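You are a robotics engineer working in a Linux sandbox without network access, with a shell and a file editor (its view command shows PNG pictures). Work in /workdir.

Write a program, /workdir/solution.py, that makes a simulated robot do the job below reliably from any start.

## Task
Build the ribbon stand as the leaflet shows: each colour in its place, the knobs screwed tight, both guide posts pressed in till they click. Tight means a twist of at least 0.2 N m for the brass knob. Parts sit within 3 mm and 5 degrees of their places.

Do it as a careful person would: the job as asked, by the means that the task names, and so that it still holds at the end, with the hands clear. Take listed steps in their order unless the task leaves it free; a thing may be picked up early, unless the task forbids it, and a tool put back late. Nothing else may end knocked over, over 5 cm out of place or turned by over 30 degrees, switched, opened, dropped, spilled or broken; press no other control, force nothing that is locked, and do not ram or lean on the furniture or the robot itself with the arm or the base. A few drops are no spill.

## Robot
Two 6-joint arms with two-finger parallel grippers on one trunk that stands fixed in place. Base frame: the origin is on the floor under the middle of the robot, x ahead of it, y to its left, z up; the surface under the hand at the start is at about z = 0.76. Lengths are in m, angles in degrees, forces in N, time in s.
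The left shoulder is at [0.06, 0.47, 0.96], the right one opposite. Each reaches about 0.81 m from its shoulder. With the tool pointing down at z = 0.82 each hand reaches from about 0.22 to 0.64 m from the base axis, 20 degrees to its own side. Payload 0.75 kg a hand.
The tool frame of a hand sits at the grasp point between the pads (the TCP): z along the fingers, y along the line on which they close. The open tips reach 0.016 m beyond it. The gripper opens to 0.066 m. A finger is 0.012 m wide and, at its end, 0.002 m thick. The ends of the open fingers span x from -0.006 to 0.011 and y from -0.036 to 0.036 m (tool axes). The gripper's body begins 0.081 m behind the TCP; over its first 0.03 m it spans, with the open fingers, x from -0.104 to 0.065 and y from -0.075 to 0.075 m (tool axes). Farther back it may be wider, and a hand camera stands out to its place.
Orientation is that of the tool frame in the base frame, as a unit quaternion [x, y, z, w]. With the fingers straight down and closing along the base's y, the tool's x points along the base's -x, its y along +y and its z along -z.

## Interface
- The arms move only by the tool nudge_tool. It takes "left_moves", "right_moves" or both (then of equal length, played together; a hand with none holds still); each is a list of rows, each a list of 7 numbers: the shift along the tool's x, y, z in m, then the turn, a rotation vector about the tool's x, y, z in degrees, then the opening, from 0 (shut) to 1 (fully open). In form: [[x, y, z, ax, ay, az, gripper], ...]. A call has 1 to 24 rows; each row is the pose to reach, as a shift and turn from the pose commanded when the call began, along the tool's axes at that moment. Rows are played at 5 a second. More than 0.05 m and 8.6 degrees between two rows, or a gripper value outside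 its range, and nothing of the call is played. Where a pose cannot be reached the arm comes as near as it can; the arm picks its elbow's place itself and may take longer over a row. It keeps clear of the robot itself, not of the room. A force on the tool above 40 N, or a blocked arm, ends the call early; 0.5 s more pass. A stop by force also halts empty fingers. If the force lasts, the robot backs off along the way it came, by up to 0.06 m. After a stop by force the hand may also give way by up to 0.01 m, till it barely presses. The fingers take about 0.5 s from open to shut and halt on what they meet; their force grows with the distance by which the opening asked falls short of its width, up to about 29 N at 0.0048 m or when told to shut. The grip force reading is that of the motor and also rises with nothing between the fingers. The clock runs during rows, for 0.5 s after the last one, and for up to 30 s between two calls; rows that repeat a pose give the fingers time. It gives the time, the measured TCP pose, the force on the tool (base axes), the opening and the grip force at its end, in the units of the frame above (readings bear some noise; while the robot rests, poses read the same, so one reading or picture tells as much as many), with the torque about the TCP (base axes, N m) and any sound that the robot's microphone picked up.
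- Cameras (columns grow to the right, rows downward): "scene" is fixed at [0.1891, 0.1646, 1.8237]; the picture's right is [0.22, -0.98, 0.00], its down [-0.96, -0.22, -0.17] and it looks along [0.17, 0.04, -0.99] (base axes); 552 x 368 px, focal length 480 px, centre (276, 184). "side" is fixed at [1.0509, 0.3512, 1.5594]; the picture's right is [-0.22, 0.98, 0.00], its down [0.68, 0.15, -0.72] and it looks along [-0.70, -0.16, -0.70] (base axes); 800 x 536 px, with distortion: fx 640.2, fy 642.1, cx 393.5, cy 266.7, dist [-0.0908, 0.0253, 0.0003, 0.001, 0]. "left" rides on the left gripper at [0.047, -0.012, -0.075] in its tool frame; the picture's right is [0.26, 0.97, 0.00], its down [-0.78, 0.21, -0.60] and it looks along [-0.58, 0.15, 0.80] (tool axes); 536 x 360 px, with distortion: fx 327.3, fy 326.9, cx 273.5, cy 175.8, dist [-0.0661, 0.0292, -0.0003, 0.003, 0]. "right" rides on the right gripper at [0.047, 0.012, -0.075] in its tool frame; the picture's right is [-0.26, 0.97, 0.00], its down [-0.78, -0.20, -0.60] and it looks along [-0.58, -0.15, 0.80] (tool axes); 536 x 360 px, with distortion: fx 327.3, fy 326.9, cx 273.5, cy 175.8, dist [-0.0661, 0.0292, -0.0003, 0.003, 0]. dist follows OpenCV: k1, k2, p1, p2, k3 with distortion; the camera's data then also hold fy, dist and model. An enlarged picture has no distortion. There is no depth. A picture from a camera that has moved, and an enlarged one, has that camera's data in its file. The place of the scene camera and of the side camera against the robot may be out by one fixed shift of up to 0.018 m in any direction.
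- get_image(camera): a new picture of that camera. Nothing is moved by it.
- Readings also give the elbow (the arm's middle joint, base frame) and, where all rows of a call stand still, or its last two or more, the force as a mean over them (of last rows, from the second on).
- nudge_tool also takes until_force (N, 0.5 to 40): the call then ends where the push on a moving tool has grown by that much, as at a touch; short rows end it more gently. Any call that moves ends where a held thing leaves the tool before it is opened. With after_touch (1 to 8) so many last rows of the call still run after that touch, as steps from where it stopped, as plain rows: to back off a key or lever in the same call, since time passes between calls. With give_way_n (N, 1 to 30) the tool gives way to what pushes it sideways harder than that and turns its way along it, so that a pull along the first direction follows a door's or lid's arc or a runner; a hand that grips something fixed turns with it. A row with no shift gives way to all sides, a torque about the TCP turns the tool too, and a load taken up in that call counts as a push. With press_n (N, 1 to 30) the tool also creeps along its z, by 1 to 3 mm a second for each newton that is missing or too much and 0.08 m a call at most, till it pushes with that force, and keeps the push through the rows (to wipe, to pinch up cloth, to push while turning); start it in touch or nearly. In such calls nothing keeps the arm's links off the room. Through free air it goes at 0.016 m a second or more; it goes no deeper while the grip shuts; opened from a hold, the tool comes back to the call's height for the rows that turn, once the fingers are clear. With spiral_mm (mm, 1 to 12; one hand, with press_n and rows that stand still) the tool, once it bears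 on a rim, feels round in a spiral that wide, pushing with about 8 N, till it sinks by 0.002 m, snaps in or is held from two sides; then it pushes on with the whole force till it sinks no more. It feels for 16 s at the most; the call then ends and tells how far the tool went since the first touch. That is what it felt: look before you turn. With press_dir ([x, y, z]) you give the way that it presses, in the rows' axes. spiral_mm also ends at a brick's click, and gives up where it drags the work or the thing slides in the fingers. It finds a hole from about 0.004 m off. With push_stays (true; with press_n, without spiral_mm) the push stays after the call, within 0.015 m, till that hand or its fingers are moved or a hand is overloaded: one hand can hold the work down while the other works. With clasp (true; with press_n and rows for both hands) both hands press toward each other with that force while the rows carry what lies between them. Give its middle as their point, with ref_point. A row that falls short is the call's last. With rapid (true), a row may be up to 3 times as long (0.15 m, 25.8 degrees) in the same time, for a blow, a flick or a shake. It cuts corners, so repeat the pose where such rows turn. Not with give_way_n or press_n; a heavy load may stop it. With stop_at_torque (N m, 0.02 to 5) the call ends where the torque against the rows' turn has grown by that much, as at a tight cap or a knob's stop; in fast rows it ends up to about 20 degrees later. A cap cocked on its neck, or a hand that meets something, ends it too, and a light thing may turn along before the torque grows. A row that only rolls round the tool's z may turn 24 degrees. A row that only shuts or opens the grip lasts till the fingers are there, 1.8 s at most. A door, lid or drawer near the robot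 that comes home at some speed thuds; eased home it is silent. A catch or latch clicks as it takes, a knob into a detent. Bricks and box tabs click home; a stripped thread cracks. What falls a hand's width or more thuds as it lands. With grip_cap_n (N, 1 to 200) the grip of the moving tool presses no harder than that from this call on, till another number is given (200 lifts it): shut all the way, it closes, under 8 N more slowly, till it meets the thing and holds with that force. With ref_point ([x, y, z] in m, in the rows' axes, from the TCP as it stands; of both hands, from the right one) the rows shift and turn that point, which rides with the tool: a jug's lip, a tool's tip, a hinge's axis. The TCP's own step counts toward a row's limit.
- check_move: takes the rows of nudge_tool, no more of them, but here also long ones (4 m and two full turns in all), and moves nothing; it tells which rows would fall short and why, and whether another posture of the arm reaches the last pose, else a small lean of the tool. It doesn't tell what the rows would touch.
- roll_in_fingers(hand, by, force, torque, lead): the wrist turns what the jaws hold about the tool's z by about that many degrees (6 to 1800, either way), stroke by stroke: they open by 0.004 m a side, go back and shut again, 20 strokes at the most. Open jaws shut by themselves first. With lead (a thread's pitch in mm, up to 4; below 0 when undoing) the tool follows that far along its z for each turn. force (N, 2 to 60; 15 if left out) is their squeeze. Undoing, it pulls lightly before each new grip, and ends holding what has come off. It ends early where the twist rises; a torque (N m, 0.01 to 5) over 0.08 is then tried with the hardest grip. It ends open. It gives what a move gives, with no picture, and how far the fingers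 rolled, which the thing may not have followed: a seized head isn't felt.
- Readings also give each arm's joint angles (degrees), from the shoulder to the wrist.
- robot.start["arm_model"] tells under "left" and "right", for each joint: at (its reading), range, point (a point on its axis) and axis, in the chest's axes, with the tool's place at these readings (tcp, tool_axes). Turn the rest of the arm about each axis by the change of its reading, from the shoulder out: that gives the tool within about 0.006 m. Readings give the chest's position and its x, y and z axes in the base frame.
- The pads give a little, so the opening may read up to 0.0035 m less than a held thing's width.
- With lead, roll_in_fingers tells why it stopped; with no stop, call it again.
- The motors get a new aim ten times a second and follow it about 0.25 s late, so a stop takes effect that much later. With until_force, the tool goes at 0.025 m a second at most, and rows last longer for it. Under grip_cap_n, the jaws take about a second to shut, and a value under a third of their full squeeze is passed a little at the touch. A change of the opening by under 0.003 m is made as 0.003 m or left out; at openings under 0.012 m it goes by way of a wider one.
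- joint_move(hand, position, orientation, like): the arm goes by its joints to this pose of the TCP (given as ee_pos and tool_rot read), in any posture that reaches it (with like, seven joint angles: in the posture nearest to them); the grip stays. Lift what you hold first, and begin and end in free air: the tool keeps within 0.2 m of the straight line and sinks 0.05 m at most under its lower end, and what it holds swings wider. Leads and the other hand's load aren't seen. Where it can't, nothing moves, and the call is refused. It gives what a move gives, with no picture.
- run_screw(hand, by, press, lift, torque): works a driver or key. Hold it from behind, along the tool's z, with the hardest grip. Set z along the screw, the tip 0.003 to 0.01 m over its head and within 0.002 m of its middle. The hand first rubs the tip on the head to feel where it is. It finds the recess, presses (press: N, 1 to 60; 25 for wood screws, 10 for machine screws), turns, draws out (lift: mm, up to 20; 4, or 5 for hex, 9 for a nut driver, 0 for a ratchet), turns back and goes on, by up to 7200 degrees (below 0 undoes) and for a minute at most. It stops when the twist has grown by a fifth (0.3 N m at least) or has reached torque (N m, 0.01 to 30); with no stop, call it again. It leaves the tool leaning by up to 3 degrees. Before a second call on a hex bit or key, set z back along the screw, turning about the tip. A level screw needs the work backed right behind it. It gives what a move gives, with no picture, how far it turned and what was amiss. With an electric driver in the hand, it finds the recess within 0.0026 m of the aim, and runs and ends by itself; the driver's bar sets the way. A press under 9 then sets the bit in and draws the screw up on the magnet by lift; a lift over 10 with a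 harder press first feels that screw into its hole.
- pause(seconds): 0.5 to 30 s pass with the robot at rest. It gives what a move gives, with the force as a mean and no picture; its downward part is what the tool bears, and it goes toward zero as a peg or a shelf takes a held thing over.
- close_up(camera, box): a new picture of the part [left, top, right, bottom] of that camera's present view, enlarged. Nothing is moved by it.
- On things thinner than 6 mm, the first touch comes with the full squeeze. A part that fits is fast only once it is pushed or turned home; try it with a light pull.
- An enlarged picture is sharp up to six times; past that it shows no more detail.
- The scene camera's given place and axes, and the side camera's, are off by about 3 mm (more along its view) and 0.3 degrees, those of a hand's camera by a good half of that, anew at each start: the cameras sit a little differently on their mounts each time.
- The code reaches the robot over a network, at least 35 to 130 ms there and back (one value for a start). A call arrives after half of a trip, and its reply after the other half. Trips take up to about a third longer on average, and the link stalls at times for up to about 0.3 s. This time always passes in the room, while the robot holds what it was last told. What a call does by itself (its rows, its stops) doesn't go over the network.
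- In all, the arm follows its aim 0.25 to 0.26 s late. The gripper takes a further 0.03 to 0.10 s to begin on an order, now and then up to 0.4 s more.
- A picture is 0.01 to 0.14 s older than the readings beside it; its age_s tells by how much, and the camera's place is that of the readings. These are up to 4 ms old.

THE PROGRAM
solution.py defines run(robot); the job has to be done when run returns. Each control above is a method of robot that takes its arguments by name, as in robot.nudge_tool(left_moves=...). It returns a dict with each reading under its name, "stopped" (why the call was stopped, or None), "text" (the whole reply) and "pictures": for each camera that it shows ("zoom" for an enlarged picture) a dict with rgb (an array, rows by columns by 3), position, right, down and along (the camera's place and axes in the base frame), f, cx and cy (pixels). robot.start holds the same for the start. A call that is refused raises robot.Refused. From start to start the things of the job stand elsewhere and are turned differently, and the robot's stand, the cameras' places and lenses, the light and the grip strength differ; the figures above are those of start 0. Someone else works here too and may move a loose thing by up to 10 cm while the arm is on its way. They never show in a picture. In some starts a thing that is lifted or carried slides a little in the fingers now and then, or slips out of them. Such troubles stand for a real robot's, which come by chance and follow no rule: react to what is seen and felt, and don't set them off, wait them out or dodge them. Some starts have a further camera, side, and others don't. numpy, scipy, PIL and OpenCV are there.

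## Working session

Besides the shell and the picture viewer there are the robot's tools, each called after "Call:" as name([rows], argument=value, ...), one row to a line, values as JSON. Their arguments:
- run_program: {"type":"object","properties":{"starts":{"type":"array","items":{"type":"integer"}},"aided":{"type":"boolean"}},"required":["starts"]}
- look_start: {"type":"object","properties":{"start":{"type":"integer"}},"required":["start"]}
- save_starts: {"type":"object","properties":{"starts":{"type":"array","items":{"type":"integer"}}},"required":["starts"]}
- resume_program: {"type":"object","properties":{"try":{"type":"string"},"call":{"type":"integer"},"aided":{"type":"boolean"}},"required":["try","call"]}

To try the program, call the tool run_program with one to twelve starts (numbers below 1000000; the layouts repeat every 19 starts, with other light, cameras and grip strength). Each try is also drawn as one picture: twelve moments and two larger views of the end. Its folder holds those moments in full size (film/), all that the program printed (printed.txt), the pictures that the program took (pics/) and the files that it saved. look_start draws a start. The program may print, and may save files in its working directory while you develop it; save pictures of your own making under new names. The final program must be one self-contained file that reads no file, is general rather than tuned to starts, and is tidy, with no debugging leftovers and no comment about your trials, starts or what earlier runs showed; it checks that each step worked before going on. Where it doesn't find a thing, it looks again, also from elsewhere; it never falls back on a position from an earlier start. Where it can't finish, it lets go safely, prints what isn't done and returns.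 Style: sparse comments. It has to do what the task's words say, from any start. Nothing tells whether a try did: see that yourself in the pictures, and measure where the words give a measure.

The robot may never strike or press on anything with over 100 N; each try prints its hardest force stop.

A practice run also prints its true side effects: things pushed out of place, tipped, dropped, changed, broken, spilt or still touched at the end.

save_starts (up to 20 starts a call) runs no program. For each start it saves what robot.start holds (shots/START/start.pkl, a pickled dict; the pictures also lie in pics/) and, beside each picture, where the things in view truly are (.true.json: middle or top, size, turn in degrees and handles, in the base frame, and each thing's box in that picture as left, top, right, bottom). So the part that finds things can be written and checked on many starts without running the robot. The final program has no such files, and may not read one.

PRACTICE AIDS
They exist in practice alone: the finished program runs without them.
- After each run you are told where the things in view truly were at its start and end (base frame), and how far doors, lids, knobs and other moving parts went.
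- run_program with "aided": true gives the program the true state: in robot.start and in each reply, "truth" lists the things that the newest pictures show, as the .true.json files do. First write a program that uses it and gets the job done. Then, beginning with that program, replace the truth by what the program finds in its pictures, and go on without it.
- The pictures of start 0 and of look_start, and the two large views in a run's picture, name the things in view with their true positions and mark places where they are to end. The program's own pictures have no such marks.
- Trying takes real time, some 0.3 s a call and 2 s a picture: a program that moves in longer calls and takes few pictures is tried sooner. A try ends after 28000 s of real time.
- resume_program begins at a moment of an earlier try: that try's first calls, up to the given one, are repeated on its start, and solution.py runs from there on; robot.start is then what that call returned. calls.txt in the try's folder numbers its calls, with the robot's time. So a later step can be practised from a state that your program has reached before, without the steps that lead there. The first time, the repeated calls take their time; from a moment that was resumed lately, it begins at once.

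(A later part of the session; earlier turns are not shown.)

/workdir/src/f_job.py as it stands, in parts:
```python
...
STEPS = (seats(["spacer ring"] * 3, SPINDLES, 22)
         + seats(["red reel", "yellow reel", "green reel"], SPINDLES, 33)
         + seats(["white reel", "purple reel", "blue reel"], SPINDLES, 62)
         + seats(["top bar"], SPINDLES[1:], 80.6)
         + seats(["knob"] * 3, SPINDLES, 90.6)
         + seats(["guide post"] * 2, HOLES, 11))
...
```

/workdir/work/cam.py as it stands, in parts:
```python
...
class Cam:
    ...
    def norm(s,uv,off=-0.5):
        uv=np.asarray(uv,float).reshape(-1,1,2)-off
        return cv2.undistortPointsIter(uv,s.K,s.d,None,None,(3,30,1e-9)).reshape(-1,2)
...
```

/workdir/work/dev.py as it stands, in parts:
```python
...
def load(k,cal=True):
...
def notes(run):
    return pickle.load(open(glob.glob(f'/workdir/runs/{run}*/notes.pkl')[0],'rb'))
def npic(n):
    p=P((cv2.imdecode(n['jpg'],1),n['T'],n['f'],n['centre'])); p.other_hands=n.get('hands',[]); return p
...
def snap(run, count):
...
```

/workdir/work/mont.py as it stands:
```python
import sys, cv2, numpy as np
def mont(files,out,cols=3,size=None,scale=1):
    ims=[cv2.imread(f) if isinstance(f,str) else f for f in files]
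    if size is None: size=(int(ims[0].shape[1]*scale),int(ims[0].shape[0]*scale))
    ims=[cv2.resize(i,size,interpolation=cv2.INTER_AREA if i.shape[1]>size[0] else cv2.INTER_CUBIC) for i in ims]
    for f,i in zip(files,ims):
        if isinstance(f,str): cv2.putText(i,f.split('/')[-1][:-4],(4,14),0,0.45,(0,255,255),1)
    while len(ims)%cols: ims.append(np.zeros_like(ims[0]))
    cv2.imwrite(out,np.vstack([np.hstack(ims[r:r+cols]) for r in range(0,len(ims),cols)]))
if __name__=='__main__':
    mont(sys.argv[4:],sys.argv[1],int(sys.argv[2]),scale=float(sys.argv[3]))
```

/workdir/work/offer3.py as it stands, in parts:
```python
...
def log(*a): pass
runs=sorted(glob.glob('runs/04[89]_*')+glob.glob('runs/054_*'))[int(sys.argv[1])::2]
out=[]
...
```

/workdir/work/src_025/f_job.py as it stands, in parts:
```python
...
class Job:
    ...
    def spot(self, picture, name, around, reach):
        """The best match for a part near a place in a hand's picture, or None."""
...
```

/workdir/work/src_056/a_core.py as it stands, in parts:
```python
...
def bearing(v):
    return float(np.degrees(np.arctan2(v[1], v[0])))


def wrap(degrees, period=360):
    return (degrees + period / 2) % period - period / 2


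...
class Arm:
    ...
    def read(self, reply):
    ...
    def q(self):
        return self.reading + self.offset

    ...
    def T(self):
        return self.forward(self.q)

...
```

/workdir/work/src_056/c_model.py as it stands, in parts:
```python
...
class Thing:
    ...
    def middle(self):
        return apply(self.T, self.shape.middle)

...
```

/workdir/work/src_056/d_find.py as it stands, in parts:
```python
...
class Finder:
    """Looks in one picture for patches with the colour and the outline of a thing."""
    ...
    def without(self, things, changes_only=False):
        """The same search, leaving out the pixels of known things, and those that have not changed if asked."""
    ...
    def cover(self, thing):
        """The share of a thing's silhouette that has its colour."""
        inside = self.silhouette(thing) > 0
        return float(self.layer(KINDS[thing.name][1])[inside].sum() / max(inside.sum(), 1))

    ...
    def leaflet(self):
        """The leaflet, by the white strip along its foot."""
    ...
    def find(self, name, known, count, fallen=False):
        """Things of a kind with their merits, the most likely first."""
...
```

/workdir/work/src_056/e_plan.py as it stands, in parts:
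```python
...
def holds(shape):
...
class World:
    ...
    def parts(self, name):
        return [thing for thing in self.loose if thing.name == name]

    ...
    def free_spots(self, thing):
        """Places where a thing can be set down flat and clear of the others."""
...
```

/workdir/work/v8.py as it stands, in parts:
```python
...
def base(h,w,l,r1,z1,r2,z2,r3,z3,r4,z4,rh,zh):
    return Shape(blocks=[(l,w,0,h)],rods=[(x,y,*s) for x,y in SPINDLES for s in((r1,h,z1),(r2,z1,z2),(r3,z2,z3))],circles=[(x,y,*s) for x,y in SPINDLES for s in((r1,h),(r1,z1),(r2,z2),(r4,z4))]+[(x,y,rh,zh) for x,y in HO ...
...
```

View /workdir/work/a.png

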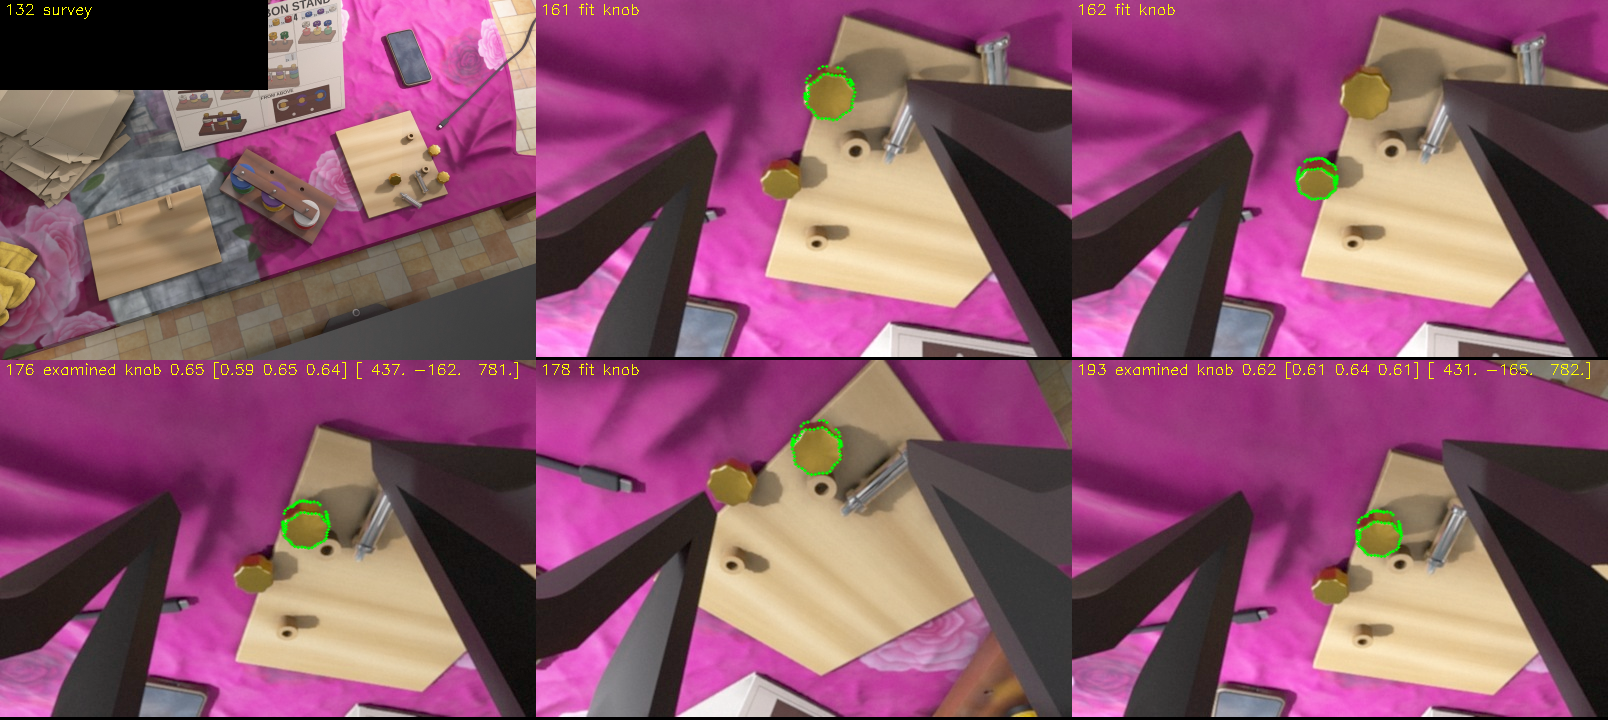

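```bash
cd /workdir; cat > work/dbg.py <<'EOF'
exec(open('/workdir/work/dev.py').read())
for count in (572,798):
    j=snap('057_start2072',count); w=j.world
    print('table',w.table,'edge',w.edge,'base',1000*w.base.middle,[ (b.name,1000*b.middle) for b in w.boards])
    for t in w.loose: print(t.name,1000*t.middle,t.axis)
    for thing in w.parts('knob'):
        takes=sorted(((cost,arm.name,hold.pitch) for arm in j.arms for cost,hold,tool in j.takes(arm,thing,holds(thing.shape))))
        print(1000*thing.middle,[(round(c,1),a,p) for c,a,p in takes[:10]])
    giver,taker=j.right,j.left
    spots = sorted(w.free_spots(thing), key=lambda spot: max(np.linalg.norm((spot[0] - taker.shoulder)[:2]), 0.53) + 0.5 * max(np.linalg.norm((spot[0] - giver.shoulder)[:2]), 0.55) - spot[1])
    print(len(spots))
    for s,r in spots[:14]: print(1000*s,round(r,3),'%.3f %.3f'%(np.linalg.norm((s - taker.shoulder)[:2]),np.linalg.norm((s - giver.shoulder)[:2])))
EOF
OMP_NUM_THREADS=1 python work/dbg.py
```

```text
table 0.7634936944272694 edge 0.33200000000000013 base [499.87 214.39 811.43] [('long board', array([488.36, 520.74, 766.25])), ('short board', array([500.78, -72.43, 771.64]))]
knob [ 422.66 -170.86  777.74] [-0.05  0.04  1.  ]
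knob [ 492.32 -182.34  773.3 ] [-0.03  0.03  1.  ]
knob [469.34 -54.59 781.56] [-0.01  0.04  1.  ]
guide post [396.63 -76.82 777.3 ] [-0.81 -0.59 -0.07]
guide post [ 430.32 -117.68  775.98] [-1.   -0.04 -0.04]
[ 422.66 -170.86  777.74] [(np.float64(0.0), 'right', 0), (np.float64(1.1), 'right', 15), (np.float64(1.2), 'right', -15), (np.float64(1.3), 'right', 0), (np.float64(2.4), 'right', 15), (np.float64(2.4), 'right', -15), (np.float64(4.6), 'right', 30), (np.float64(4.8), 'right', -30), (np.float64(5.4), 'right', -45), (np.float64(5.5), 'right', 45)]
[ 492.32 -182.34  773.3 ] [(np.float64(0.0), 'right', 0), (np.float64(1.2), 'right', -15), (np.float64(1.2), 'right', 15), (np.float64(1.3), 'right', 0), (np.float64(2.4), 'right', -15), (np.float64(2.4), 'right', 15), (np.float64(4.8), 'right', -30), (np.float64(4.9), 'right', 30), (np.float64(5.9), 'right', 45), (np.float64(6.0), 'right', -45)]
[469.34 -54.59 781.56] [(np.float64(1.1), 'right', -15), (np.float64(1.2), 'right', 15), (np.float64(2.4), 'right', -15), (np.float64(2.4), 'right', 15), (np.float64(2.8), 'right', 0), (np.float64(4.1), 'right', 0), (np.float64(4.5), 'right', -30), (np.float64(4.6), 'left', -30), (np.float64(4.7), 'right', 30), (np.float64(5.0), 'left', 30)]
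183
[380.    60.   763.49] 0.04 0.520 0.619
[395.    60.   763.49] 0.04 0.530 0.627
[380.    75.   763.49] 0.04 0.508 0.632
[365.    90.   763.49] 0.04 0.487 0.638
[395.    75.   763.49] 0.032 0.518 0.640
[380.    90.   763.49] 0.034 0.497 0.645
[365.   105.   763.49] 0.035 0.476 0.651
[410.    60.   763.49] 0.031 0.539 0.635
[410.    75.   763.49] 0.021 0.528 0.648
[395.    90.   763.49] 0.023 0.507 0.653
[380.   105.   763.49] 0.024 0.486 0.658
[365.   120.   763.49] 0.026 0.464 0.664
[410.    -0.   771.49] 0.04 0.586 0.586
[395.   105.   763.49] 0.013 0.496 0.665
table 0.7634936944272694 edge 0.33200000000000013 base [500.5  215.69 811.27] [('long board', array([488.59, 520.85, 765.86])), ('short board', array([480.76, 495.61, 779.42]))]
knob [ 422.66 -170.86  777.74] [-0.05  0.04  1.  ]
knob [ 492.32 -182.34  773.3 ] [-0.03  0.03  1.  ]
guide post [ 430.44 -118.15  778.3 ] [-1.   -0.04 -0.04]
guide post [395.9  -75.4  777.11] [-0.8  -0.6  -0.07]
[ 422.66 -170.86  777.74] [(np.float64(0.0), 'right', 0), (np.float64(1.1), 'right', 15), (np.float64(1.2), 'right', -15), (np.float64(1.3), 'right', 0), (np.float64(2.4), 'right', 15), (np.float64(2.4), 'right', -15), (np.float64(4.5), 'right', 30), (np.float64(4.6), 'right', -30), (np.float64(5.4), 'right', -45), (np.float64(5.4), 'right', 45)]
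[ 492.32 -182.34  773.3 ] [(np.float64(0.0), 'right', 0), (np.float64(1.1), 'right', 15), (np.float64(1.2), 'right', -15), (np.float64(1.3), 'right', 0), (np.float64(2.4), 'right', 15), (np.float64(2.4), 'right', -15), (np.float64(4.6), 'right', -30), (np.float64(4.7), 'right', 30), (np.float64(5.5), 'right', 45), (np.float64(5.6), 'right', -45)]
117
[365.   240.   763.49] 0.033 0.382 0.773
[365.   255.   763.49] 0.04 0.373 0.786
[365.   225.   763.49] 0.022 0.391 0.759
[365.   270.   763.49] 0.04 0.365 0.800
[380.   255.   763.49] 0.035 0.386 0.792
[380.   270.   763.49] 0.04 0.377 0.806
[380.   240.   763.49] 0.024 0.394 0.779
[365.   285.   763.49] 0.04 0.357 0.814
[395.   270.   763.49] 0.037 0.390 0.812
[380.   285.   763.49] 0.04 0.370 0.820
[380.   225.   763.49] 0.012 0.403 0.765
[395.   285.   763.49] 0.04 0.383 0.826
[395.   255.   763.49] 0.025 0.398 0.799
[365.   300.   763.49] 0.04 0.349 0.828
```

```bash
cd /workdir; cat src/d_find.py
```

```text
# ---------------------------------------------------------------- finding things

# Log colour against that of the boards: red over green, blue over green, brightness; and how far each may stray.
MATERIALS = {
    "wood": ((0, 0, -0.1), (0.12, 0.16, 0.45)),
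    "dark wood": ((0.17, 0.14, -0.65), (0.19, 0.15, 0.65)),
    "black": ((-0.17, 0.35, -0.95), (0.16, 0.16, 0.75)),
    "steel": ((-0.2, 0.36, 0), (0.14, 0.17, 0.85)),
    "paper": ((-0.15, 0.29, 0.3), (0.09, 0.11, 0.5)),
    "brass": ((0.1, -0.7, -0.1), (0.25, 0.38, 0.8)),
    "red": ((0.9, 0.36, -0.95), (0.35, 0.2, 0.6)),
    "yellow": ((0.05, -0.75, 0.05), (0.2, 0.35, 0.55)),
    "green": ((-0.9, -0.12, -0.35), (0.4, 0.25, 0.6)),
    "white": ((-0.18, 0.33, 0.6), (0.12, 0.14, 0.35)),
    "purple": ((0.18, 0.95, -0.55), (0.18, 0.28, 0.6)),
    "blue": ((-0.55, 0.88, -0.2), (0.28, 0.28, 0.6)),
}
RISER = 0.008
UPRIGHT, LYING, UPSIDE_DOWN = (turn([0, 1, 0], degrees) for degrees in (0, 90, 180))


def log_colour(rgb):
    red, green, blue = np.moveaxis(np.log(rgb + np.float32(4)), -1, 0)
    return np.stack([red - green, blue - green, green], -1)


def board_colour(picture):
    colours = log_colour(Plan(picture, TABLE, (0.3, 0.55, -0.25, 0.75), 0.003).rgb).reshape(-1, 3)
    middle = np.array([0.2, -0.38, 4.8])
    for width in ((0.25, 0.25, 1), (0.15, 0.15, 0.6), (0.1, 0.1, 0.5)):
        middle = np.median(colours[(np.abs(colours - middle) < width).all(1)], 0)
    return middle


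def near_edge(picture, table):
    """The x of the table's near edge: the one step in colour that runs all along it."""
    plan = Plan(picture, table, (WORK_AREA[0], 0.36, -0.25, 0.8), 0.002)
    colours = cv2.blur(log_colour(plan.rgb), (1, 9))
    steps = np.linalg.norm(colours[:, 4:] - colours[:, :-4], axis=2) * plan.valid[:, :-4]
    return plan.points[0, 2 + np.percentile(steps, 25, axis=0).argmax(), 0]


def floor_behind(picture, point, things, table):
    """The height at which the line of sight through a point meets a thing or the table."""
    levels = np.arange(table + 0.115, table, -0.0005)
    way = point - picture.eye
    inside = clearance(picture.eye + np.outer((levels - picture.eye[2]) / way[2], way), things) < 0
    return levels[inside.argmax()] if inside.any() else table


def attitudes(shape, fallen):
    """The ways in which a thing may rest."""
    ways = {POST: [LYING, UPRIGHT, UPSIDE_DOWN], KNOB: [UPRIGHT, UPSIDE_DOWN, LYING, turn([0, 1, 0], 57)],
            BAR: [UPRIGHT, turn([1, 0, 0], 90)]}.get(shape, [UPRIGHT, LYING])
    return ways if fallen else ways[:1]


def resting(shape, R, point):
    """The pose of a shape with its middle above a point and its lowest part at that point's height."""
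    return pose(R, point - R @ shape.middle - UP * ((shape.points - shape.middle) @ R[2]).min())


def tipped(shape, T, boards, table):
    """The poses of a ring or reel at about this place, had it tipped off a board's edge."""
    foot, radius = np.r_[apply(T, shape.middle)[:2], table], shape.high[0]
    ways = np.array([heading(way) for way in range(0, 360, 15)])
    over = clearance(foot + UP * 0.004 + radius * ways, boards) < 0
    if not 0 < over.mean() < 0.7:
        return []
    tilt = np.arctan(0.008 / radius / (1 + np.cos(np.pi * min(over.mean(), 0.5))))
    return [resting(shape, rot(tilt * unit(np.cross(ways[over].sum(0), UP))), foot)]


def grain(image, blur, faint):
    """The direction of an image's steps at each pixel, as the cosine and sine of twice its angle."""
    across, down = (np.atleast_3d(cv2.Scharr(image, cv2.CV_32F, k, 1 - k, scale=1 / 32)) for k in (1, 0))
    parts = np.stack([across ** 2 - down ** 2, 2 * across * down, across ** 2 + down ** 2], -1).sum(2)
    parts = cv2.GaussianBlur(parts, (0, 0), blur)
    return parts[..., :2] / (parts[..., 2:] + faint ** 2)


class Finder:
    """Looks in one picture for patches with the colour and the outline of a thing."""
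    STEP = 0.0015

    def __init__(self, picture, reference, world, area=WORK_AREA):
        self.picture, self.table, self.layers = picture, world.table, {}
        self.plan = Plan(picture, self.table + 0.015, area, self.STEP)
        self.free = self.plan.valid & (picture.sample(self.plan.pixels, picture.hidden) == 0)
        self.free &= (self.plan.points - picture.eye) @ picture.T[:3, 2] > 0.05
        self.free &= picture.on_level(self.plan.pixels, self.table)[..., 0] > world.edge - 0.005
        self.colour = log_colour(self.plan.rgb * np.float32(picture.gain_against(reference))) - board_colour(reference)
        self.grain = grain(np.log(self.plan.rgb + np.float32(20)), 1.2, 0.07)
        before = log_colour(reference.sample(reference.project(self.plan.points))) - board_colour(reference)
        self.changed = (np.abs(cv2.blur(self.colour - before, (3, 3))) > [0.12, 0.12, 0.2]).any(-1)

    def layer(self, material):
        if material not in self.layers:
            middle, width = MATERIALS[material]
            self.layers[material] = 1 / (1 + (((self.colour - middle) / width) ** 2).sum(-1) ** 3)
            if material == "steel":
                glint = cv2.GaussianBlur(cv2.Laplacian(np.float32(self.colour), -1) ** 2, (0, 0), 1.5).sum(-1)
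                self.layers[material] *= glint / (glint + 0.08)
        return np.float32(self.free * self.layers[material])

    def silhouette(self, thing):
        mask = np.zeros(self.free.shape, np.uint8)
        for hull in thing.shape.hulls:
            spots = self.picture.on_level(self.picture.project(apply(thing.T, hull)), self.plan.z)
            pixels = np.int32(16 * (spots[:, :2] - self.plan.origin) / self.STEP)
            cv2.fillConvexPoly(mask, cv2.convexHull(pixels), 1, shift=4)
        return mask

    def unchanged(self, thing):
        """Whether the place of a thing looks as it did in the reference picture."""
        inside = self.silhouette(thing) > 0
        return self.changed[inside].sum() < 0.15 * inside.sum()

    def without(self, things, changes_only=False):
        """The same search, leaving out the pixels of known things, and those that have not changed if asked."""
        other = copy.copy(self)
        for thing in things:
            other.free = other.free & (cv2.dilate(self.silhouette(thing), np.ones((3, 3))) == 0)
        if changes_only:
            patches = cv2.erode(np.uint8(self.changed & other.free), np.ones((2, 2)))
            other.free = other.free & (cv2.dilate(patches, np.ones((11, 11))) > 0)
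        return other

    def cover(self, thing):
        """The share of a thing's silhouette that has its colour."""
        inside = self.silhouette(thing) > 0
        return float(self.layer(KINDS[thing.name][1])[inside].sum() / max(inside.sum(), 1))

    def miscoloured(self, thing):
        """Whether another kind of the same shape has more of a thing's colour."""
        return any(self.cover(Thing(name, shape, thing.T)) > self.cover(thing) + 0.1
                   for name, (shape, _) in KINDS.items() if shape is thing.shape)

    def leaflet(self):
        """The leaflet, by the white strip along its foot."""
        def outline(step):
            x, y = np.meshgrid(*[np.arange(-80, 81) * step] * 2)
            depth = np.where(x < -0.002, 0.002 - x / 4, -x)
            return np.float32(np.where(x > 0.02, 1, np.maximum(depth, np.abs(y) - 0.215)))

        _, spot, degrees = next(self.patches("paper", outline, np.arange(-24, 25, 1.5), 1, 2))
        foot = self.picture.on_level(self.picture.project(spot), self.table) + [0.003, 0, 0]
        return Thing("leaflet", LEAFLET, pose(turn(UP, degrees) @ turn([0, 1, 0], 30), foot))

    def patches(self, material, outline, turns, count, coarse):
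        """The best places and turns for an outline, given as a function from points to distances."""
        step = self.STEP * coarse
        layers = np.dstack([self.layer(material), self.grain * self.free[..., None]])
        layers = cv2.split(np.ascontiguousarray(cv2.blur(layers, (coarse, coarse))[::coarse, ::coarse]))
        distance = outline(step)
        best, best_turn = np.full(layers[0].shape, -1.0), np.zeros(layers[0].shape)
        for degrees in turns:
            matrix = cv2.getRotationMatrix2D([len(distance) // 2] * 2, -float(degrees), 1)
            turned = cv2.warpAffine(distance, matrix, distance.shape, borderMode=cv2.BORDER_REPLICATE)
            inside, rim, around = ((turned > low) & (turned <= high) for low, high in
                                   ((-1, -0.001), (-0.002, 0.002), (0.002, 0.008 + step)))
            kernels = np.dstack([inside / inside.sum() - 0.4 * around / around.sum(),
                                 grain(turned, 0.5, 1e-5) * rim[..., None] / rim.sum()])
            score = sum(cv2.filter2D(layer, -1, kernel, borderType=cv2.BORDER_CONSTANT)
                        for layer, kernel in zip(layers, cv2.split(np.float32(kernels)))) / 2
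            best, best_turn = np.maximum(best, score), np.where(score > best, degrees, best_turn)
        for _ in range(count):
            row, column = np.unravel_index(best.argmax(), best.shape)
            yield best[row, column], self.plan.place(np.array([column, row]) * coarse), best_turn[row, column]
            cv2.circle(best, (int(column), int(row)), int(0.024 * coarse / step), -1, -1)

    def guesses(self, name, R, known, count, fallen):
        shape, material = KINDS[name]
        large = shape.radius > 0.08
        half = np.ptp(shape.points @ R[2]) / 2

        def outline(step):
            span = np.arange(-int(shape.radius / step) - 8, int(shape.radius / step) + 9) * step
            points = np.stack(np.meshgrid(span, span, np.linspace(-0.9, 0.9, 5) * half), -1) @ R + shape.middle
            return np.float32(shape.distance(points).min(2))

        turns = range(0, 180, 4) if large else range(0, 180, 10) if abs(R[2, 2]) < 0.9 else [0]
        floors = [] if shape is BASE else [thing for thing in known if fallen or thing.shape.radius > 0.08]
        for score, spot, degrees in self.patches(material, outline, turns, count, 2 if large else 1):
            if score > 0.2:
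                near = [spot] if large else [spot + 0.008 * heading(way) for way in range(0, 360, 90)]
                levels = sorted(floor_behind(self.picture, point, floors, self.table) for point in near)
                height = shape.blocks[0, 3] if large else half
                for floor in [levels[-1], levels[0]] if fallen and np.ptp(levels) > 0.004 else levels[-1:]:
                    floor += RISER * (shape is BAR and not fallen)
                    foot = self.picture.on_level(self.picture.project(spot), floor + height) - UP * height
                    for further in range(0, 360, 360 if len(turns) == 1 else 45 if shape is KNOB else 180):
                        yield resting(shape, turn(UP, degrees + further) @ R, foot)

    def find(self, name, known, count, fallen=False):
        """Things of a kind with their merits, the most likely first."""
        shape, found = KINDS[name][0], []
        spare = {POST: 4, RING: 2}.get(shape, 1)
        poses = [T for R in attitudes(shape, fallen) for T in self.guesses(name, R, known, count + spare, fallen)]
        if shape in (RING, WIDE_REEL, NARROW_REEL):
            boards = [board for board in known if board.shape in (LONG_BOARD, SHORT_BOARD)]
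            poses += [leaning for T in poses if T[2, 2] > 0.9 for leaning in tipped(shape, T, boards, self.table)]
        if shape is POST:
            poses += [board.T @ pose(None, [x / 1000, y / 1000, 0.009])
                      for board in known if board.shape is SHORT_BOARD for x, y in HOLDERS]
        spread = [3, 3, 2.5, 9, 9, 15 if shape is KNOB else 4]
        if shape.radius > 0.08:
            spread = [3, 3, 4, 5, 5, 1.5] if fallen else [3, 3, 1, 0.1, 0.1, 1.5]
        for T in poses:
            thing = Thing(name, shape, T)
            thing.T, support = fit(thing, [self.picture], known, spread)
            if not self.miscoloured(thing):
                found.append((np.nan_to_num(support) * self.cover(thing) ** 0.5, thing))
        chosen = []
        for merit, thing in sorted(found, key=lambda item: -item[0]):
            if all(np.linalg.norm(thing.middle - other.middle) > 0.016 for _, other in chosen):
                chosen.append((merit, thing))
        return chosen


KINDS = {"long board": (LONG_BOARD, "wood"), "short board": (SHORT_BOARD, "wood"),
         "base": (BASE, "dark wood"), "top bar": (BAR, "dark wood"),
         **{colour + " reel": (WIDE_REEL, colour) for colour in ("red", "yellow", "green")},
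         **{colour + " reel": (NARROW_REEL, colour) for colour in ("white", "purple", "blue")},
         "spacer ring": (RING, "black"), "knob": (KNOB, "brass"), "guide post": (POST, "steel")}
```

```bash
cd /workdir; cat > work/boards.py <<'EOF'
exec(open('/workdir/work/dev.py').read())
for d in sorted(glob.glob('runs/04[89]_*')+glob.glob('runs/05[467]_*')):
    run=os.path.basename(d)
    cs=sorted(int(os.path.basename(f)[4:-4]) for f in glob.glob(d+'/snap*.pkl'))
    if not cs: continue
    ref=pickle.load(open(d+'/ref.pkl','rb')); G=globals()
    table={n:v for n,v in G.items() if isinstance(v,Shape) or (isinstance(v,type) and n in ("Job","Arm","World","Thing","Hold","Overhead","Picture"))}
    table.update({"step%d"%k:s for k,s in enumerate(STEPS)}); table.update(robot=None,reference=None)
    class U(pickle.Unpickler):
        def persistent_load(self,n): return table[n]
    seen=[]
    for c in cs:
        w=U(open(d+'/snap%d.pkl'%c,'rb')).load()[0].world
        b=[(round(1000*x.middle[0]),round(1000*x.middle[1]),round(bearing(x.T[:3,0]))) for x in w.boards]
        if not seen or len(b)!=len(seen[-1][1]) or max(max(abs(p[0]-q[0]),abs(p[1]-q[1]),(abs(wrap(p[2]-q[2])) if k else 0)) for k,(p,q) in enumerate(zip(b,seen[-1][1])))>6: seen.append((c,b))
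    print(run,int(run.split('start')[1])%19,seen)
EOF
OMP_NUM_THREADS=1 python work/boards.py | sort -k2 -n | cut -c1-230
```

```text
048_start1995 0 [(144, [(437, 482, 88), (438, -122, 9)])]
049_start2014 0 [(137, [(437, 481, 88), (437, -122, 9)])]
054_start2033 0 [(143, [(437, 482, -92), (438, -122, 9)])]
057_start2071 0 [(145, [(437, 482, 88), (439, -122, 9)])]
048_start1996 1 [(163, [(488, 521, 90), (501, -72, -1)])]
054_start2034 1 [(143, [(488, 521, -90), (501, -72, -1)])]
056_start2053 1 [(150, [(488, 521, 90), (501, -72, -1)])]
057_start2072 1 [(172, [(488, 521, -90), (501, -72, -1)]), (616, [(489, 521, 90), (481, 496, -90)]), (1328, [(489, 521, -90), (492, 496, -90)]), (2249, [(489, 521, -90), (501, -71, 0)])]
048_start1997 2 [(128, [(370, 608, 90), (396, 29, 0)])]
049_start2016 2 [(122, [(370, 609, -90), (397, 30, 0)])]
054_start2035 2 [(122, [(370, 609, 90), (397, 30, 0)])]
057_start2073 2 [(139, [(370, 608, -90), (397, 30, 0)])]
048_start1998 3 [(113, [(368, 476, -90), (409, -126, 12)])]
049_start2017 3 [(119, [(367, 476, -90), (408, -126, 12)])]
054_start2036 3 [(135, [(368, 476, -90), (409, -126, 12)])]
057_start2074 3 [(109, [(368, 476, -90), (409, -126, 12)])]
048_start1999 4 [(121, [(370, 526, -90), (401, -70, 0)])]
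054_start2037 4 [(132, [(368, 525, -90), (400, -69, 0)])]
056_start2056 4 [(126, [(370, 526, 90), (401, -70, 0)])]
057_start2075 4 [(110, [(369, 525, 90), (400, -70, 0)])]
049_start2019 5 [(116, [(417, 525, 89), (438, -60, -8)])]
054_start2038 5 [(127, [(417, 525, 90), (436, -59, -8)])]
057_start2076 5 [(116, [(417, 525, -90), (437, -60, -8)])]
049_start2020 6 [(119, [(365, 525, 90), (394, -71, 0)])]
054_start2039 6 [(123, [(366, 525, -90), (394, -71, 0)])]
057_start2077 6 [(126, [(366, 524, 90), (394, -71, 0)])]
049_start2021 7 [(150, [(362, 479, -89), (392, -120, 2)])]
054_start2040 7 [(135, [(361, 481, -89), (392, -118, 2)])]
056_start2040 7 [(135, [(362, 480, -89), (391, -119, 2)])]
056_start2059 7 [(138, [(361, 479, 91), (392, -120, 2)])]
056_start999331 7 [(137, [(361, 479, -89), (390, -120, 2)])]
057_start2078 7 [(154, [(360, 480, -89), (392, -118, 2)])]
048_start2003 8 [(112, [(389, 557, -96), (382, 8, -7)])]
054_start2041 8 [(117, [(388, 557, -96), (382, 8, -7)])]
057_start2079 8 [(111, [(389, 556, -96), (382, 8, -7)])]
049_start2023 9 [(119, [(414, 482, -89), (462, -118, -1)])]
054_start2042 9 [(125, [(415, 482, 91), (461, -119, -1)])]
057_start2080 9 [(124, [(415, 482, 91), (461, -119, -1)])]
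049_start2024 10 [(118, [(374, 496, -82), (398, -71, 0)])]
054_start2043 10 [(113, [(374, 496, 98), (399, -71, 0)])]
056_start2043 10 [(113, [(374, 496, -82), (399, -71, 0)])]
056_start2062 10 [(117, [(374, 495, -82), (398, -71, 0)])]
057_start2081 10 [(111, [(374, 495, -82), (398, -71, 0)])]
049_start2025 11 [(147, [(378, 543, -87), (399, -70, 0)])]
054_start2044 11 [(113, [(379, 544, 93), (400, -70, 0)])]
057_start2082 11 [(112, [(378, 544, 93), (399, -70, 0)])]
048_start2007 12 [(117, [(367, 522, 89), (397, -70, 0)])]
049_start2026 12 [(117, [(367, 521, -91), (398, -70, 0)])]
048_start2008 13 [(122, [(420, 629, -90), (451, 40, -3)])]
056_start2046 13 [(118, [(419, 628, -90), (450, 40, -3)])]
049_start2028 14 [(114, [(391, 516, -87), (399, -77, -1)])]
056_start2047 14 [(123, [(392, 517, -87), (400, -76, 0)])]
056_start2066 14 [(112, [(391, 517, -87), (400, -76, 0)])]
056_start271828 14 [(109, [(391, 518, -87), (400, -75, 0)])]
048_start2010 15 [(133, [(440, 591, -91), (452, 24, -1)])]
049_start2029 15 [(123, [(439, 590, -91), (452, 24, -1)])]
048_start2011 16 [(125, [(378, 613, 86), (393, 52, -9)])]
056_start2049 16 [(123, [(378, 613, 86), (392, 52, -9)])]
048_start2012 17 [(139, [(386, 512, 89), (406, -68, 0)])]
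048_start2013 18 [(127, [(375, 524, 89), (404, -66, 1)])]
```

```bash
cd /workdir; cat > work/boards2.py <<'EOF'
exec(open('/workdir/work/dev.py').read())
runs=(sorted(glob.glob('runs/057_*'))+sorted(glob.glob('runs/056_*'))+sorted(glob.glob('runs/04[89]_*'))+sorted(glob.glob('runs/054_*')))[int(sys.argv[1])::2]
for d in runs:
    run=os.path.basename(d)
    cs=sorted(int(os.path.basename(f)[4:-4]) for f in glob.glob(d+'/snap*.pkl'))
    if not cs: continue
    j=snap(run,cs[0]); w=j.world; ref=j.reference
    pics=[ref]
    if run=='057_start2072':
        N=notes(run); pics+=[npic(n) for n in N if n['what']=='survey'][1:5]
    for p in pics:
        if p is not ref: p.given=ref.given; p.joints=None; p.opening=None
        f=Finder(p,ref,w); f=f.without([f.leaflet()])
        L=f.find('long board',[],1); S=f.find('short board',[L[0][1]],1); S2=f.without([L[0][1]]).find('short board',[L[0][1]],1)
        B=f.find('base',[L[0][1],S2[0][1]],1)
        sh=lambda X:' '.join('%.2f(c%.2f,y%d)'%(m,f.cover(t),1000*t.middle[1]) for m,t in X)
        print(run,'L',sh(L),'| S',sh(S),'| S2',sh(S2),'| B',sh(B),flush=True)
EOF
export OMP_NUM_THREADS=1; timeout 300 python work/boards2.py 0 > work/o40.txt 2>&1 & timeout 300 python work/boards2.py 1 > work/o41.txt 2>&1; wait; cat work/o40.txt work/o41.txt | cut -c5-200
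```

```text
start2071 L 0.44(c0.61,y481) 0.25(c0.50,y527) | S 0.42(c0.57,y-121) 0.19(c0.58,y455) | S2 0.42(c0.57,y-121) 0.17(c0.49,y-129) | B 0.58(c0.78,y145) 0.13(c0.64,y153)
start2073 L 0.60(c0.64,y607) 0.25(c0.47,y34) | S 0.42(c0.56,y29) 0.23(c0.48,y29) | S2 0.42(c0.56,y29) 0.23(c0.48,y29) | B 0.51(c0.83,y277) 0.14(c0.68,y285)
start2075 L 0.70(c0.70,y525) 0.25(c0.40,y-64) | S 0.45(c0.47,y-69) 0.29(c0.56,y485) | S2 0.45(c0.47,y-69) 0.25(c0.42,y-69) | B 0.60(c0.86,y230) 0.21(c0.70,y255)
start2077 L 0.49(c0.71,y524) 0.19(c0.49,y-66) | S 0.43(c0.59,y-70) 0.21(c0.68,y547) | S2 0.43(c0.59,y-70) 0.21(c0.51,y-70) | B 0.54(c0.64,y202) 0.19(c0.54,y157)
start2079 L 0.56(c0.68,y556) 0.31(c0.56,y506) | S 0.48(c0.63,y7) 0.23(c0.67,y578) | S2 0.48(c0.63,y7) 0.20(c0.54,y13) | B 0.68(c0.85,y254) 0.23(c0.65,y264)
start2081 L 0.63(c0.65,y495) 0.24(c0.48,y-66) | S 0.41(c0.58,y-71) 0.26(c0.50,y-70) | S2 0.41(c0.58,y-71) 0.26(c0.50,y-70) | B 0.64(c0.86,y214) 0.19(c0.69,y232)
start2040 L 0.59(c0.72,y480) 0.37(c0.48,y-122) | S 0.63(c0.60,y-118) 0.31(c0.56,y515) | S2 0.63(c0.60,y-118) 0.28(c0.52,y-120) | B 0.63(c0.73,y79) 0.21(c0.64,y81)
start2046 L 0.52(c0.70,y628) 0.23(c0.41,y35) | S 0.52(c0.50,y39) 0.21(c0.66,y650) | S2 0.52(c0.50,y39) 0.21(c0.44,y42) | B 0.67(c0.86,y294) 0.21(c0.69,y316)
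start2049 L 0.60(c0.69,y613) 0.32(c0.58,y616) | S 0.55(c0.57,y52) 0.24(c0.49,y62) | S2 0.55(c0.57,y52) 0.24(c0.49,y62) | B 0.72(c0.87,y336) 0.18(c0.71,y324)
start2056 L 0.69(c0.70,y525) 0.23(c0.44,y-65) | S 0.41(c0.54,y-69) 0.20(c0.59,y549) | S2 0.41(c0.54,y-69) 0.25(c0.47,y-70) | B 0.65(c0.87,y230) 0.16(c0.71,y258)
start2062 L 0.65(c0.65,y495) 0.18(c0.51,y-65) | S 0.41(c0.62,y-71) 0.22(c0.53,y-70) | S2 0.41(c0.62,y-71) 0.22(c0.53,y-70) | B 0.67(c0.81,y214) 0.20(c0.66,y194)
start271828 L 0.52(c0.73,y518) 0.24(c0.52,y-79) | S 0.51(c0.62,y-75) 0.27(c0.71,y492) | S2 0.51(c0.62,y-75) 0.27(c0.52,y-74) | B 0.69(c0.77,y228) 0.24(c0.67,y198)
start1995 L 0.62(c0.65,y481) 0.24(c0.50,y-131) | S 0.53(c0.60,y-122) 0.26(c0.62,y455) | S2 0.53(c0.60,y-122) 0.20(c0.52,y-130) | B 0.74(c0.80,y145) 0.21(c0.69,y136)
start1997 L 0.58(c0.68,y608) 0.29(c0.54,y33) | S 0.53(c0.64,y29) 0.24(c0.54,y29) | S2 0.53(c0.64,y29) 0.24(c0.54,y29) | B 0.52(c0.46,y277) 0.17(c0.44,y270)
start1999 L 0.62(c0.70,y526) 0.26(c0.47,y-74) | S 0.52(c0.57,y-69) 0.25(c0.54,y563) | S2 0.52(c0.57,y-69) 0.29(c0.50,y-69) | B 0.80(c0.88,y231) 0.26(c0.72,y255)
start2007 L 0.53(c0.68,y521) 0.31(c0.44,y-65) | S 0.54(c0.55,y-70) 0.28(c0.65,y543) | S2 0.54(c0.55,y-70) 0.32(c0.45,y-70) | B 0.69(c0.88,y195) 0.26(c0.72,y235)
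start2010 L 0.63(c0.67,y590) 0.24(c0.44,y29) | S 0.43(c0.53,y24) 0.28(c0.59,y550) | S2 0.43(c0.53,y24) 0.22(c0.47,y24) | B 0.57(c0.81,y300) 0.24(c0.67,y322)
start2012 L 0.63(c0.69,y511) 0.24(c0.42,y-63) | S 0.47(c0.50,y-67) 0.27(c0.66,y535) | S2 0.47(c0.50,y-67) 0.27(c0.44,y-68) | B 0.69(c0.84,y241) 0.19(c0.69,y243)
start2014 L 0.58(c0.60,y481) 0.31(c0.48,y426) | S 0.41(c0.50,y-122) 0.24(c0.56,y456) | S2 0.41(c0.50,y-122) 0.17(c0.45,y-129) | B 0.63(c0.85,y145) 0.19(c0.67,y154)
start2017 L 0.53(c0.67,y475) 0.28(c0.45,y-126) | S 0.48(c0.53,y-125) 0.24(c0.61,y498) | S2 0.48(c0.53,y-125) 0.18(c0.45,y-138) | B 0.49(c0.43,y168) 0.15(c0.36,y199)
start2020 L 0.53(c0.72,y524) 0.32(c0.54,y-65) | S 0.51(c0.65,y-70) 0.25(c0.68,y547) | S2 0.51(c0.65,y-70) 0.25(c0.55,y-70) | B 0.50(c0.46,y203) 0.19(c0.40,y159)
start2023 L 0.54(c0.70,y481) 0.31(c0.57,y530) | S 0.42(c0.46,y-118) 0.19(c0.65,y504) | S2 0.42(c0.46,y-118) 0.18(c0.39,y-117) | B 0.64(c0.81,y158) 0.23(c0.69,y133)
start2025 L 0.62(c0.68,y543) 0.33(c0.45,y-64) | S 0.45(c0.54,y-70) 0.24(c0.60,y504) | S2 0.45(c0.54,y-70) 0.24(c0.46,y-70) | B 0.61(c0.61,y195) 0.12(c0.53,y163)
start2028 L 0.59(c0.72,y516) 0.27(c0.52,y-71) | S 0.53(c0.63,y-76) 0.31(c0.69,y490) | S2 0.53(c0.63,y-76) 0.27(c0.52,y-75) | B 0.70(c0.86,y228) 0.16(c0.71,y199)
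start2033 L 0.56(c0.60,y482) 0.29(c0.49,y528) | S 0.48(c0.51,y-121) 0.22(c0.57,y455) | S2 0.48(c0.51,y-121) 0.18(c0.46,y-129) | B 0.66(c0.79,y145) 0.21(c0.66,y155)
start2035 L 0.61(c0.68,y608) 0.34(c0.51,y34) | S 0.51(c0.62,y29) 0.30(c0.52,y29) | S2 0.51(c0.62,y29) 0.30(c0.52,y29) | B 0.61(c0.85,y278) 0.19(c0.69,y285)
start2037 L 0.63(c0.72,y525) 0.32(c0.45,y-64) | S 0.48(c0.54,y-69) 0.32(c0.58,y485) | S2 0.48(c0.54,y-69) 0.25(c0.48,y-69) | B 0.50(c0.53,y230) 0.21(c0.51,y204)
start2039 L 0.48(c0.71,y524) 0.25(c0.56,y-65) | S 0.47(c0.69,y-70) 0.25(c0.55,y-70) | S2 0.47(c0.69,y-70) 0.25(c0.55,y-70) | B 0.56(c0.71,y203) 0.16(c0.56,y156)
start2041 L 0.57(c0.69,y556) 0.38(c0.59,y512) | S 0.50(c0.67,y8) 0.20(c0.68,y579) | S2 0.50(c0.67,y8) 0.20(c0.57,y13) | B 0.70(c0.82,y254) 0.21(c0.66,y263)
start2043 L 0.62(c0.62,y495) 0.19(c0.37,y-65) | S 0.35(c0.44,y-70) 0.21(c0.40,y-70) | S2 0.35(c0.44,y-70) 0.21(c0.40,y-70) | B 0.64(c0.85,y214) 0.17(c0.68,y232)
start2072 L 0.60(c0.70,y520) 0.22(c0.37,y-66) | S 0.38(c0.45,y-72) 0.28(c0.63,y495) | S2 0.38(c0.45,y-72) 0.19(c0.40,y-71) | B 0.61(c0.83,y193) 0.18(c0.68,y160)
start2072 L 0.60(c0.70,y520) 0.22(c0.37,y-66) | S 0.37(c0.45,y-72) 0.28(c0.63,y495) | S2 0.37(c0.45,y-72) 0.18(c0.40,y-71) | B 0.61(c0.81,y213) 0.18(c0.68,y180)
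start2072 L 0.82(c0.96,y520) 0.38(c0.79,y571) | S 0.31(c0.91,y495) 0.31(c0.91,y543) | S2 0.43(c0.46,y-72) 0.20(c0.42,y-71) | B 0.36(c0.61,y213) 0.17(c0.51,y176)
start2072 L 0.83(c0.96,y520) 0.38(c0.79,y571) | S 0.40(c0.91,y495) 0.31(c0.91,y543) | S2 0.43(c0.45,y-72) 0.20(c0.42,y-71) | B 0.34(c0.59,y214) 0.17(c0.49,y177)
start2072 L 0.82(c0.96,y520) 0.38(c0.79,y571) | S 0.40(c0.91,y495) 0.31(c0.91,y543) | S2 0.43(c0.46,y-72) 0.20(c0.42,y-71) | B 0.34(c0.59,y214) 0.17(c0.49,y177)
start2074 L 0.55(c0.67,y476) 0.24(c0.44,y-126) | S 0.49(c0.53,y-126) 0.29(c0.50,y513) | S2 0.49(c0.53,y-126) 0.20(c0.44,y-139) | B 0.65(c0.86,y168) 0.24(c0.72,y188)
start2076 L 0.46(c0.68,y525) 0.25(c0.46,y-61) | S 0.48(c0.57,y-60) 0.17(c0.60,y547) | S2 0.48(c0.57,y-60) 0.21(c0.49,y-52) | B 0.66(c0.79,y203) 0.20(c0.65,y220)
start2078 L 0.55(c0.74,y479) 0.25(c0.48,y-112) | S 0.46(c0.58,y-118) 0.28(c0.69,y501) | S2 0.46(c0.58,y-118) 0.19(c0.51,y-119) | B 0.52(c0.49,y79) 0.23(c0.48,y82)
start2080 L 0.61(c0.73,y481) 0.24(c0.50,y-113) | S 0.43(c0.61,y-118) 0.27(c0.68,y505) | S2 0.43(c0.61,y-118) 0.14(c0.48,y-118) | B 0.53(c0.83,y158) 0.19(c0.68,y131)
start2082 L 0.57(c0.68,y543) 0.26(c0.50,y-65) | S 0.48(c0.60,y-69) 0.30(c0.65,y515) | S2 0.48(c0.60,y-69) 0.28(c0.51,y-69) | B 0.64(c0.76,y196) 0.22(c0.65,y164)
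start2043 L 0.62(c0.61,y495) 0.19(c0.37,y-65) | S 0.35(c0.44,y-70) 0.21(c0.40,y-70) | S2 0.35(c0.44,y-70) 0.21(c0.40,y-70) | B 0.64(c0.85,y214) 0.17(c0.68,y232)
start2047 L 0.48(c0.70,y517) 0.24(c0.48,y-70) | S 0.47(c0.58,y-75) 0.23(c0.68,y490) | S2 0.47(c0.58,y-75) 0.25(c0.49,y-75) | B 0.66(c0.84,y228) 0.24(c0.68,y258)
start2053 L 0.56(c0.72,y521) 0.24(c0.42,y-66) | S 0.39(c0.51,y-71) 0.25(c0.65,y495) | S2 0.39(c0.51,y-71) 0.22(c0.44,y-71) | B 0.60(c0.83,y194) 0.22(c0.69,y160)
start2059 L 0.55(c0.74,y479) 0.29(c0.49,y-115) | S 0.47(c0.59,y-119) 0.28(c0.58,y515) | S2 0.47(c0.59,y-119) 0.25(c0.52,y-121) | B 0.66(c0.83,y79) 0.20(c0.70,y81)
start2066 L 0.55(c0.71,y516) 0.24(c0.49,y-70) | S 0.45(c0.59,y-76) 0.25(c0.68,y491) | S2 0.45(c0.59,y-76) 0.25(c0.49,y-75) | B 0.68(c0.85,y228) 0.16(c0.71,y200)
start999331 L 0.61(c0.75,y478) 0.33(c0.52,y-113) | S 0.57(c0.63,y-119) 0.28(c0.70,y500) | S2 0.57(c0.63,y-119) 0.26(c0.54,y-120) | B 0.53(c0.45,y78) 0.20(c0.44,y81)
start1996 L 0.56(c0.74,y521) 0.23(c0.38,y-66) | S 0.40(c0.46,y-71) 0.26(c0.67,y495) | S2 0.40(c0.46,y-71) 0.26(c0.41,y-71) | B 0.59(c0.84,y194) 0.22(c0.67,y161)
start1998 L 0.50(c0.62,y476) 0.28(c0.50,y524) | S 0.42(c0.51,y-126) 0.17(c0.55,y498) | S2 0.42(c0.51,y-126) 0.18(c0.45,y-136) | B 0.66(c0.79,y168) 0.19(c0.66,y188)
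start2003 L 0.58(c0.66,y556) 0.31(c0.54,y505) | S 0.45(c0.58,y7) 0.21(c0.65,y580) | S2 0.45(c0.58,y7) 0.20(c0.51,y13) | B 0.60(c0.84,y254) 0.16(c0.70,y262)
start2008 L 0.45(c0.70,y628) 0.21(c0.51,y45) | S 0.44(c0.62,y39) 0.20(c0.51,y42) | S2 0.44(c0.62,y39) 0.20(c0.51,y42) | B 0.61(c0.78,y294) 0.18(c0.63,y272)
start2011 L 0.61(c0.69,y613) 0.22(c0.58,y614) | S 0.45(c0.55,y52) 0.18(c0.49,y59) | S2 0.45(c0.55,y52) 0.18(c0.49,y59) | B 0.58(c0.86,y336) 0.16(c0.70,y324)
start2013 L 0.63(c0.64,y523) 0.24(c0.48,y-61) | S 0.49(c0.59,y-66) 0.31(c0.61,y498) | S2 0.49(c0.59,y-66) 0.25(c0.47,y-66) | B 0.67(c0.84,y209) 0.19(c0.69,y225)
start2016 L 0.60(c0.69,y608) 0.26(c0.55,y34) | S 0.53(c0.66,y30) 0.24(c0.55,y29) | S2 0.53(c0.66,y30) 0.24(c0.55,y29) | B 0.60(c0.56,y278) 0.19(c0.56,y271)
start2019 L 0.34(c0.68,y525) 0.25(c0.45,y-61) | S 0.47(c0.55,y-60) 0.17(c0.62,y547) | S2 0.47(c0.55,y-60) 0.21(c0.48,y-52) | B 0.62(c0.81,y203) 0.17(c0.65,y222)
start2021 L 0.64(c0.75,y478) 0.29(c0.47,y-114) | S 0.54(c0.56,y-119) 0.28(c0.60,y515) | S2 0.54(c0.56,y-119) 0.21(c0.50,y-121) | B 0.59(c0.58,y78) 0.20(c0.57,y80)
start2024 L 0.60(c0.65,y495) 0.22(c0.55,y-75) | S 0.46(c0.66,y-70) 0.25(c0.55,y-70) | S2 0.46(c0.66,y-70) 0.25(c0.55,y-70) | B 0.64(c0.79,y214) 0.21(c0.63,y195)
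start2026 L 0.63(c0.71,y521) 0.27(c0.49,y-65) | S 0.51(c0.60,y-69) 0.29(c0.68,y544) | S2 0.51(c0.60,y-69) 0.27(c0.48,y-69) | B 0.63(c0.86,y195) 0.20(c0.69,y240)
start2029 L 0.55(c0.60,y590) 0.21(c0.47,y19) | S 0.39(c0.56,y24) 0.29(c0.55,y550) | S2 0.39(c0.56,y24) 0.21(c0.48,y24) | B 0.51(c0.82,y300) 0.12(c0.68,y279)
start2034 L 0.54(c0.71,y520) 0.21(c0.41,y-66) | S 0.38(c0.50,y-72) 0.24(c0.63,y495) | S2 0.38(c0.50,y-72) 0.20(c0.44,y-71) | B 0.61(c0.78,y194) 0.20(c0.68,y163)
start2036 L 0.58(c0.67,y476) 0.35(c0.57,y475) | S 0.45(c0.48,y-125) 0.26(c0.50,y513) | S2 0.45(c0.48,y-125) 0.19(c0.41,y-138) | B 0.63(c0.85,y168) 0.16(c0.70,y146)
start2038 L 0.46(c0.74,y524) 0.27(c0.55,y-61) | S 0.45(c0.67,y-59) 0.31(c0.66,y499) | S2 0.45(c0.67,y-59) 0.22(c0.56,y-53) | B 0.63(c0.85,y202) 0.19(c0.71,y185)
start2040 L 0.58(c0.72,y480) 0.38(c0.50,y-112) | S 0.63(c0.60,y-117) 0.31(c0.56,y516) | S2 0.63(c0.60,y-117) 0.30(c0.52,y-118) | B 0.63(c0.73,y80) 0.21(c0.64,y82)
start2042 L 0.55(c0.69,y481) 0.30(c0.57,y529) | S 0.52(c0.52,y-118) 0.24(c0.64,y504) | S2 0.52(c0.52,y-118) 0.20(c0.42,y-117) | B 0.64(c0.83,y158) 0.17(c0.69,y134)
start2044 L 0.59(c0.66,y543) 0.25(c0.47,y-64) | S 0.54(c0.56,y-69) 0.29(c0.62,y517) | S2 0.54(c0.56,y-69) 0.24(c0.47,y-69) | B 0.66(c0.79,y196) 0.17(c0.64,y163)
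```

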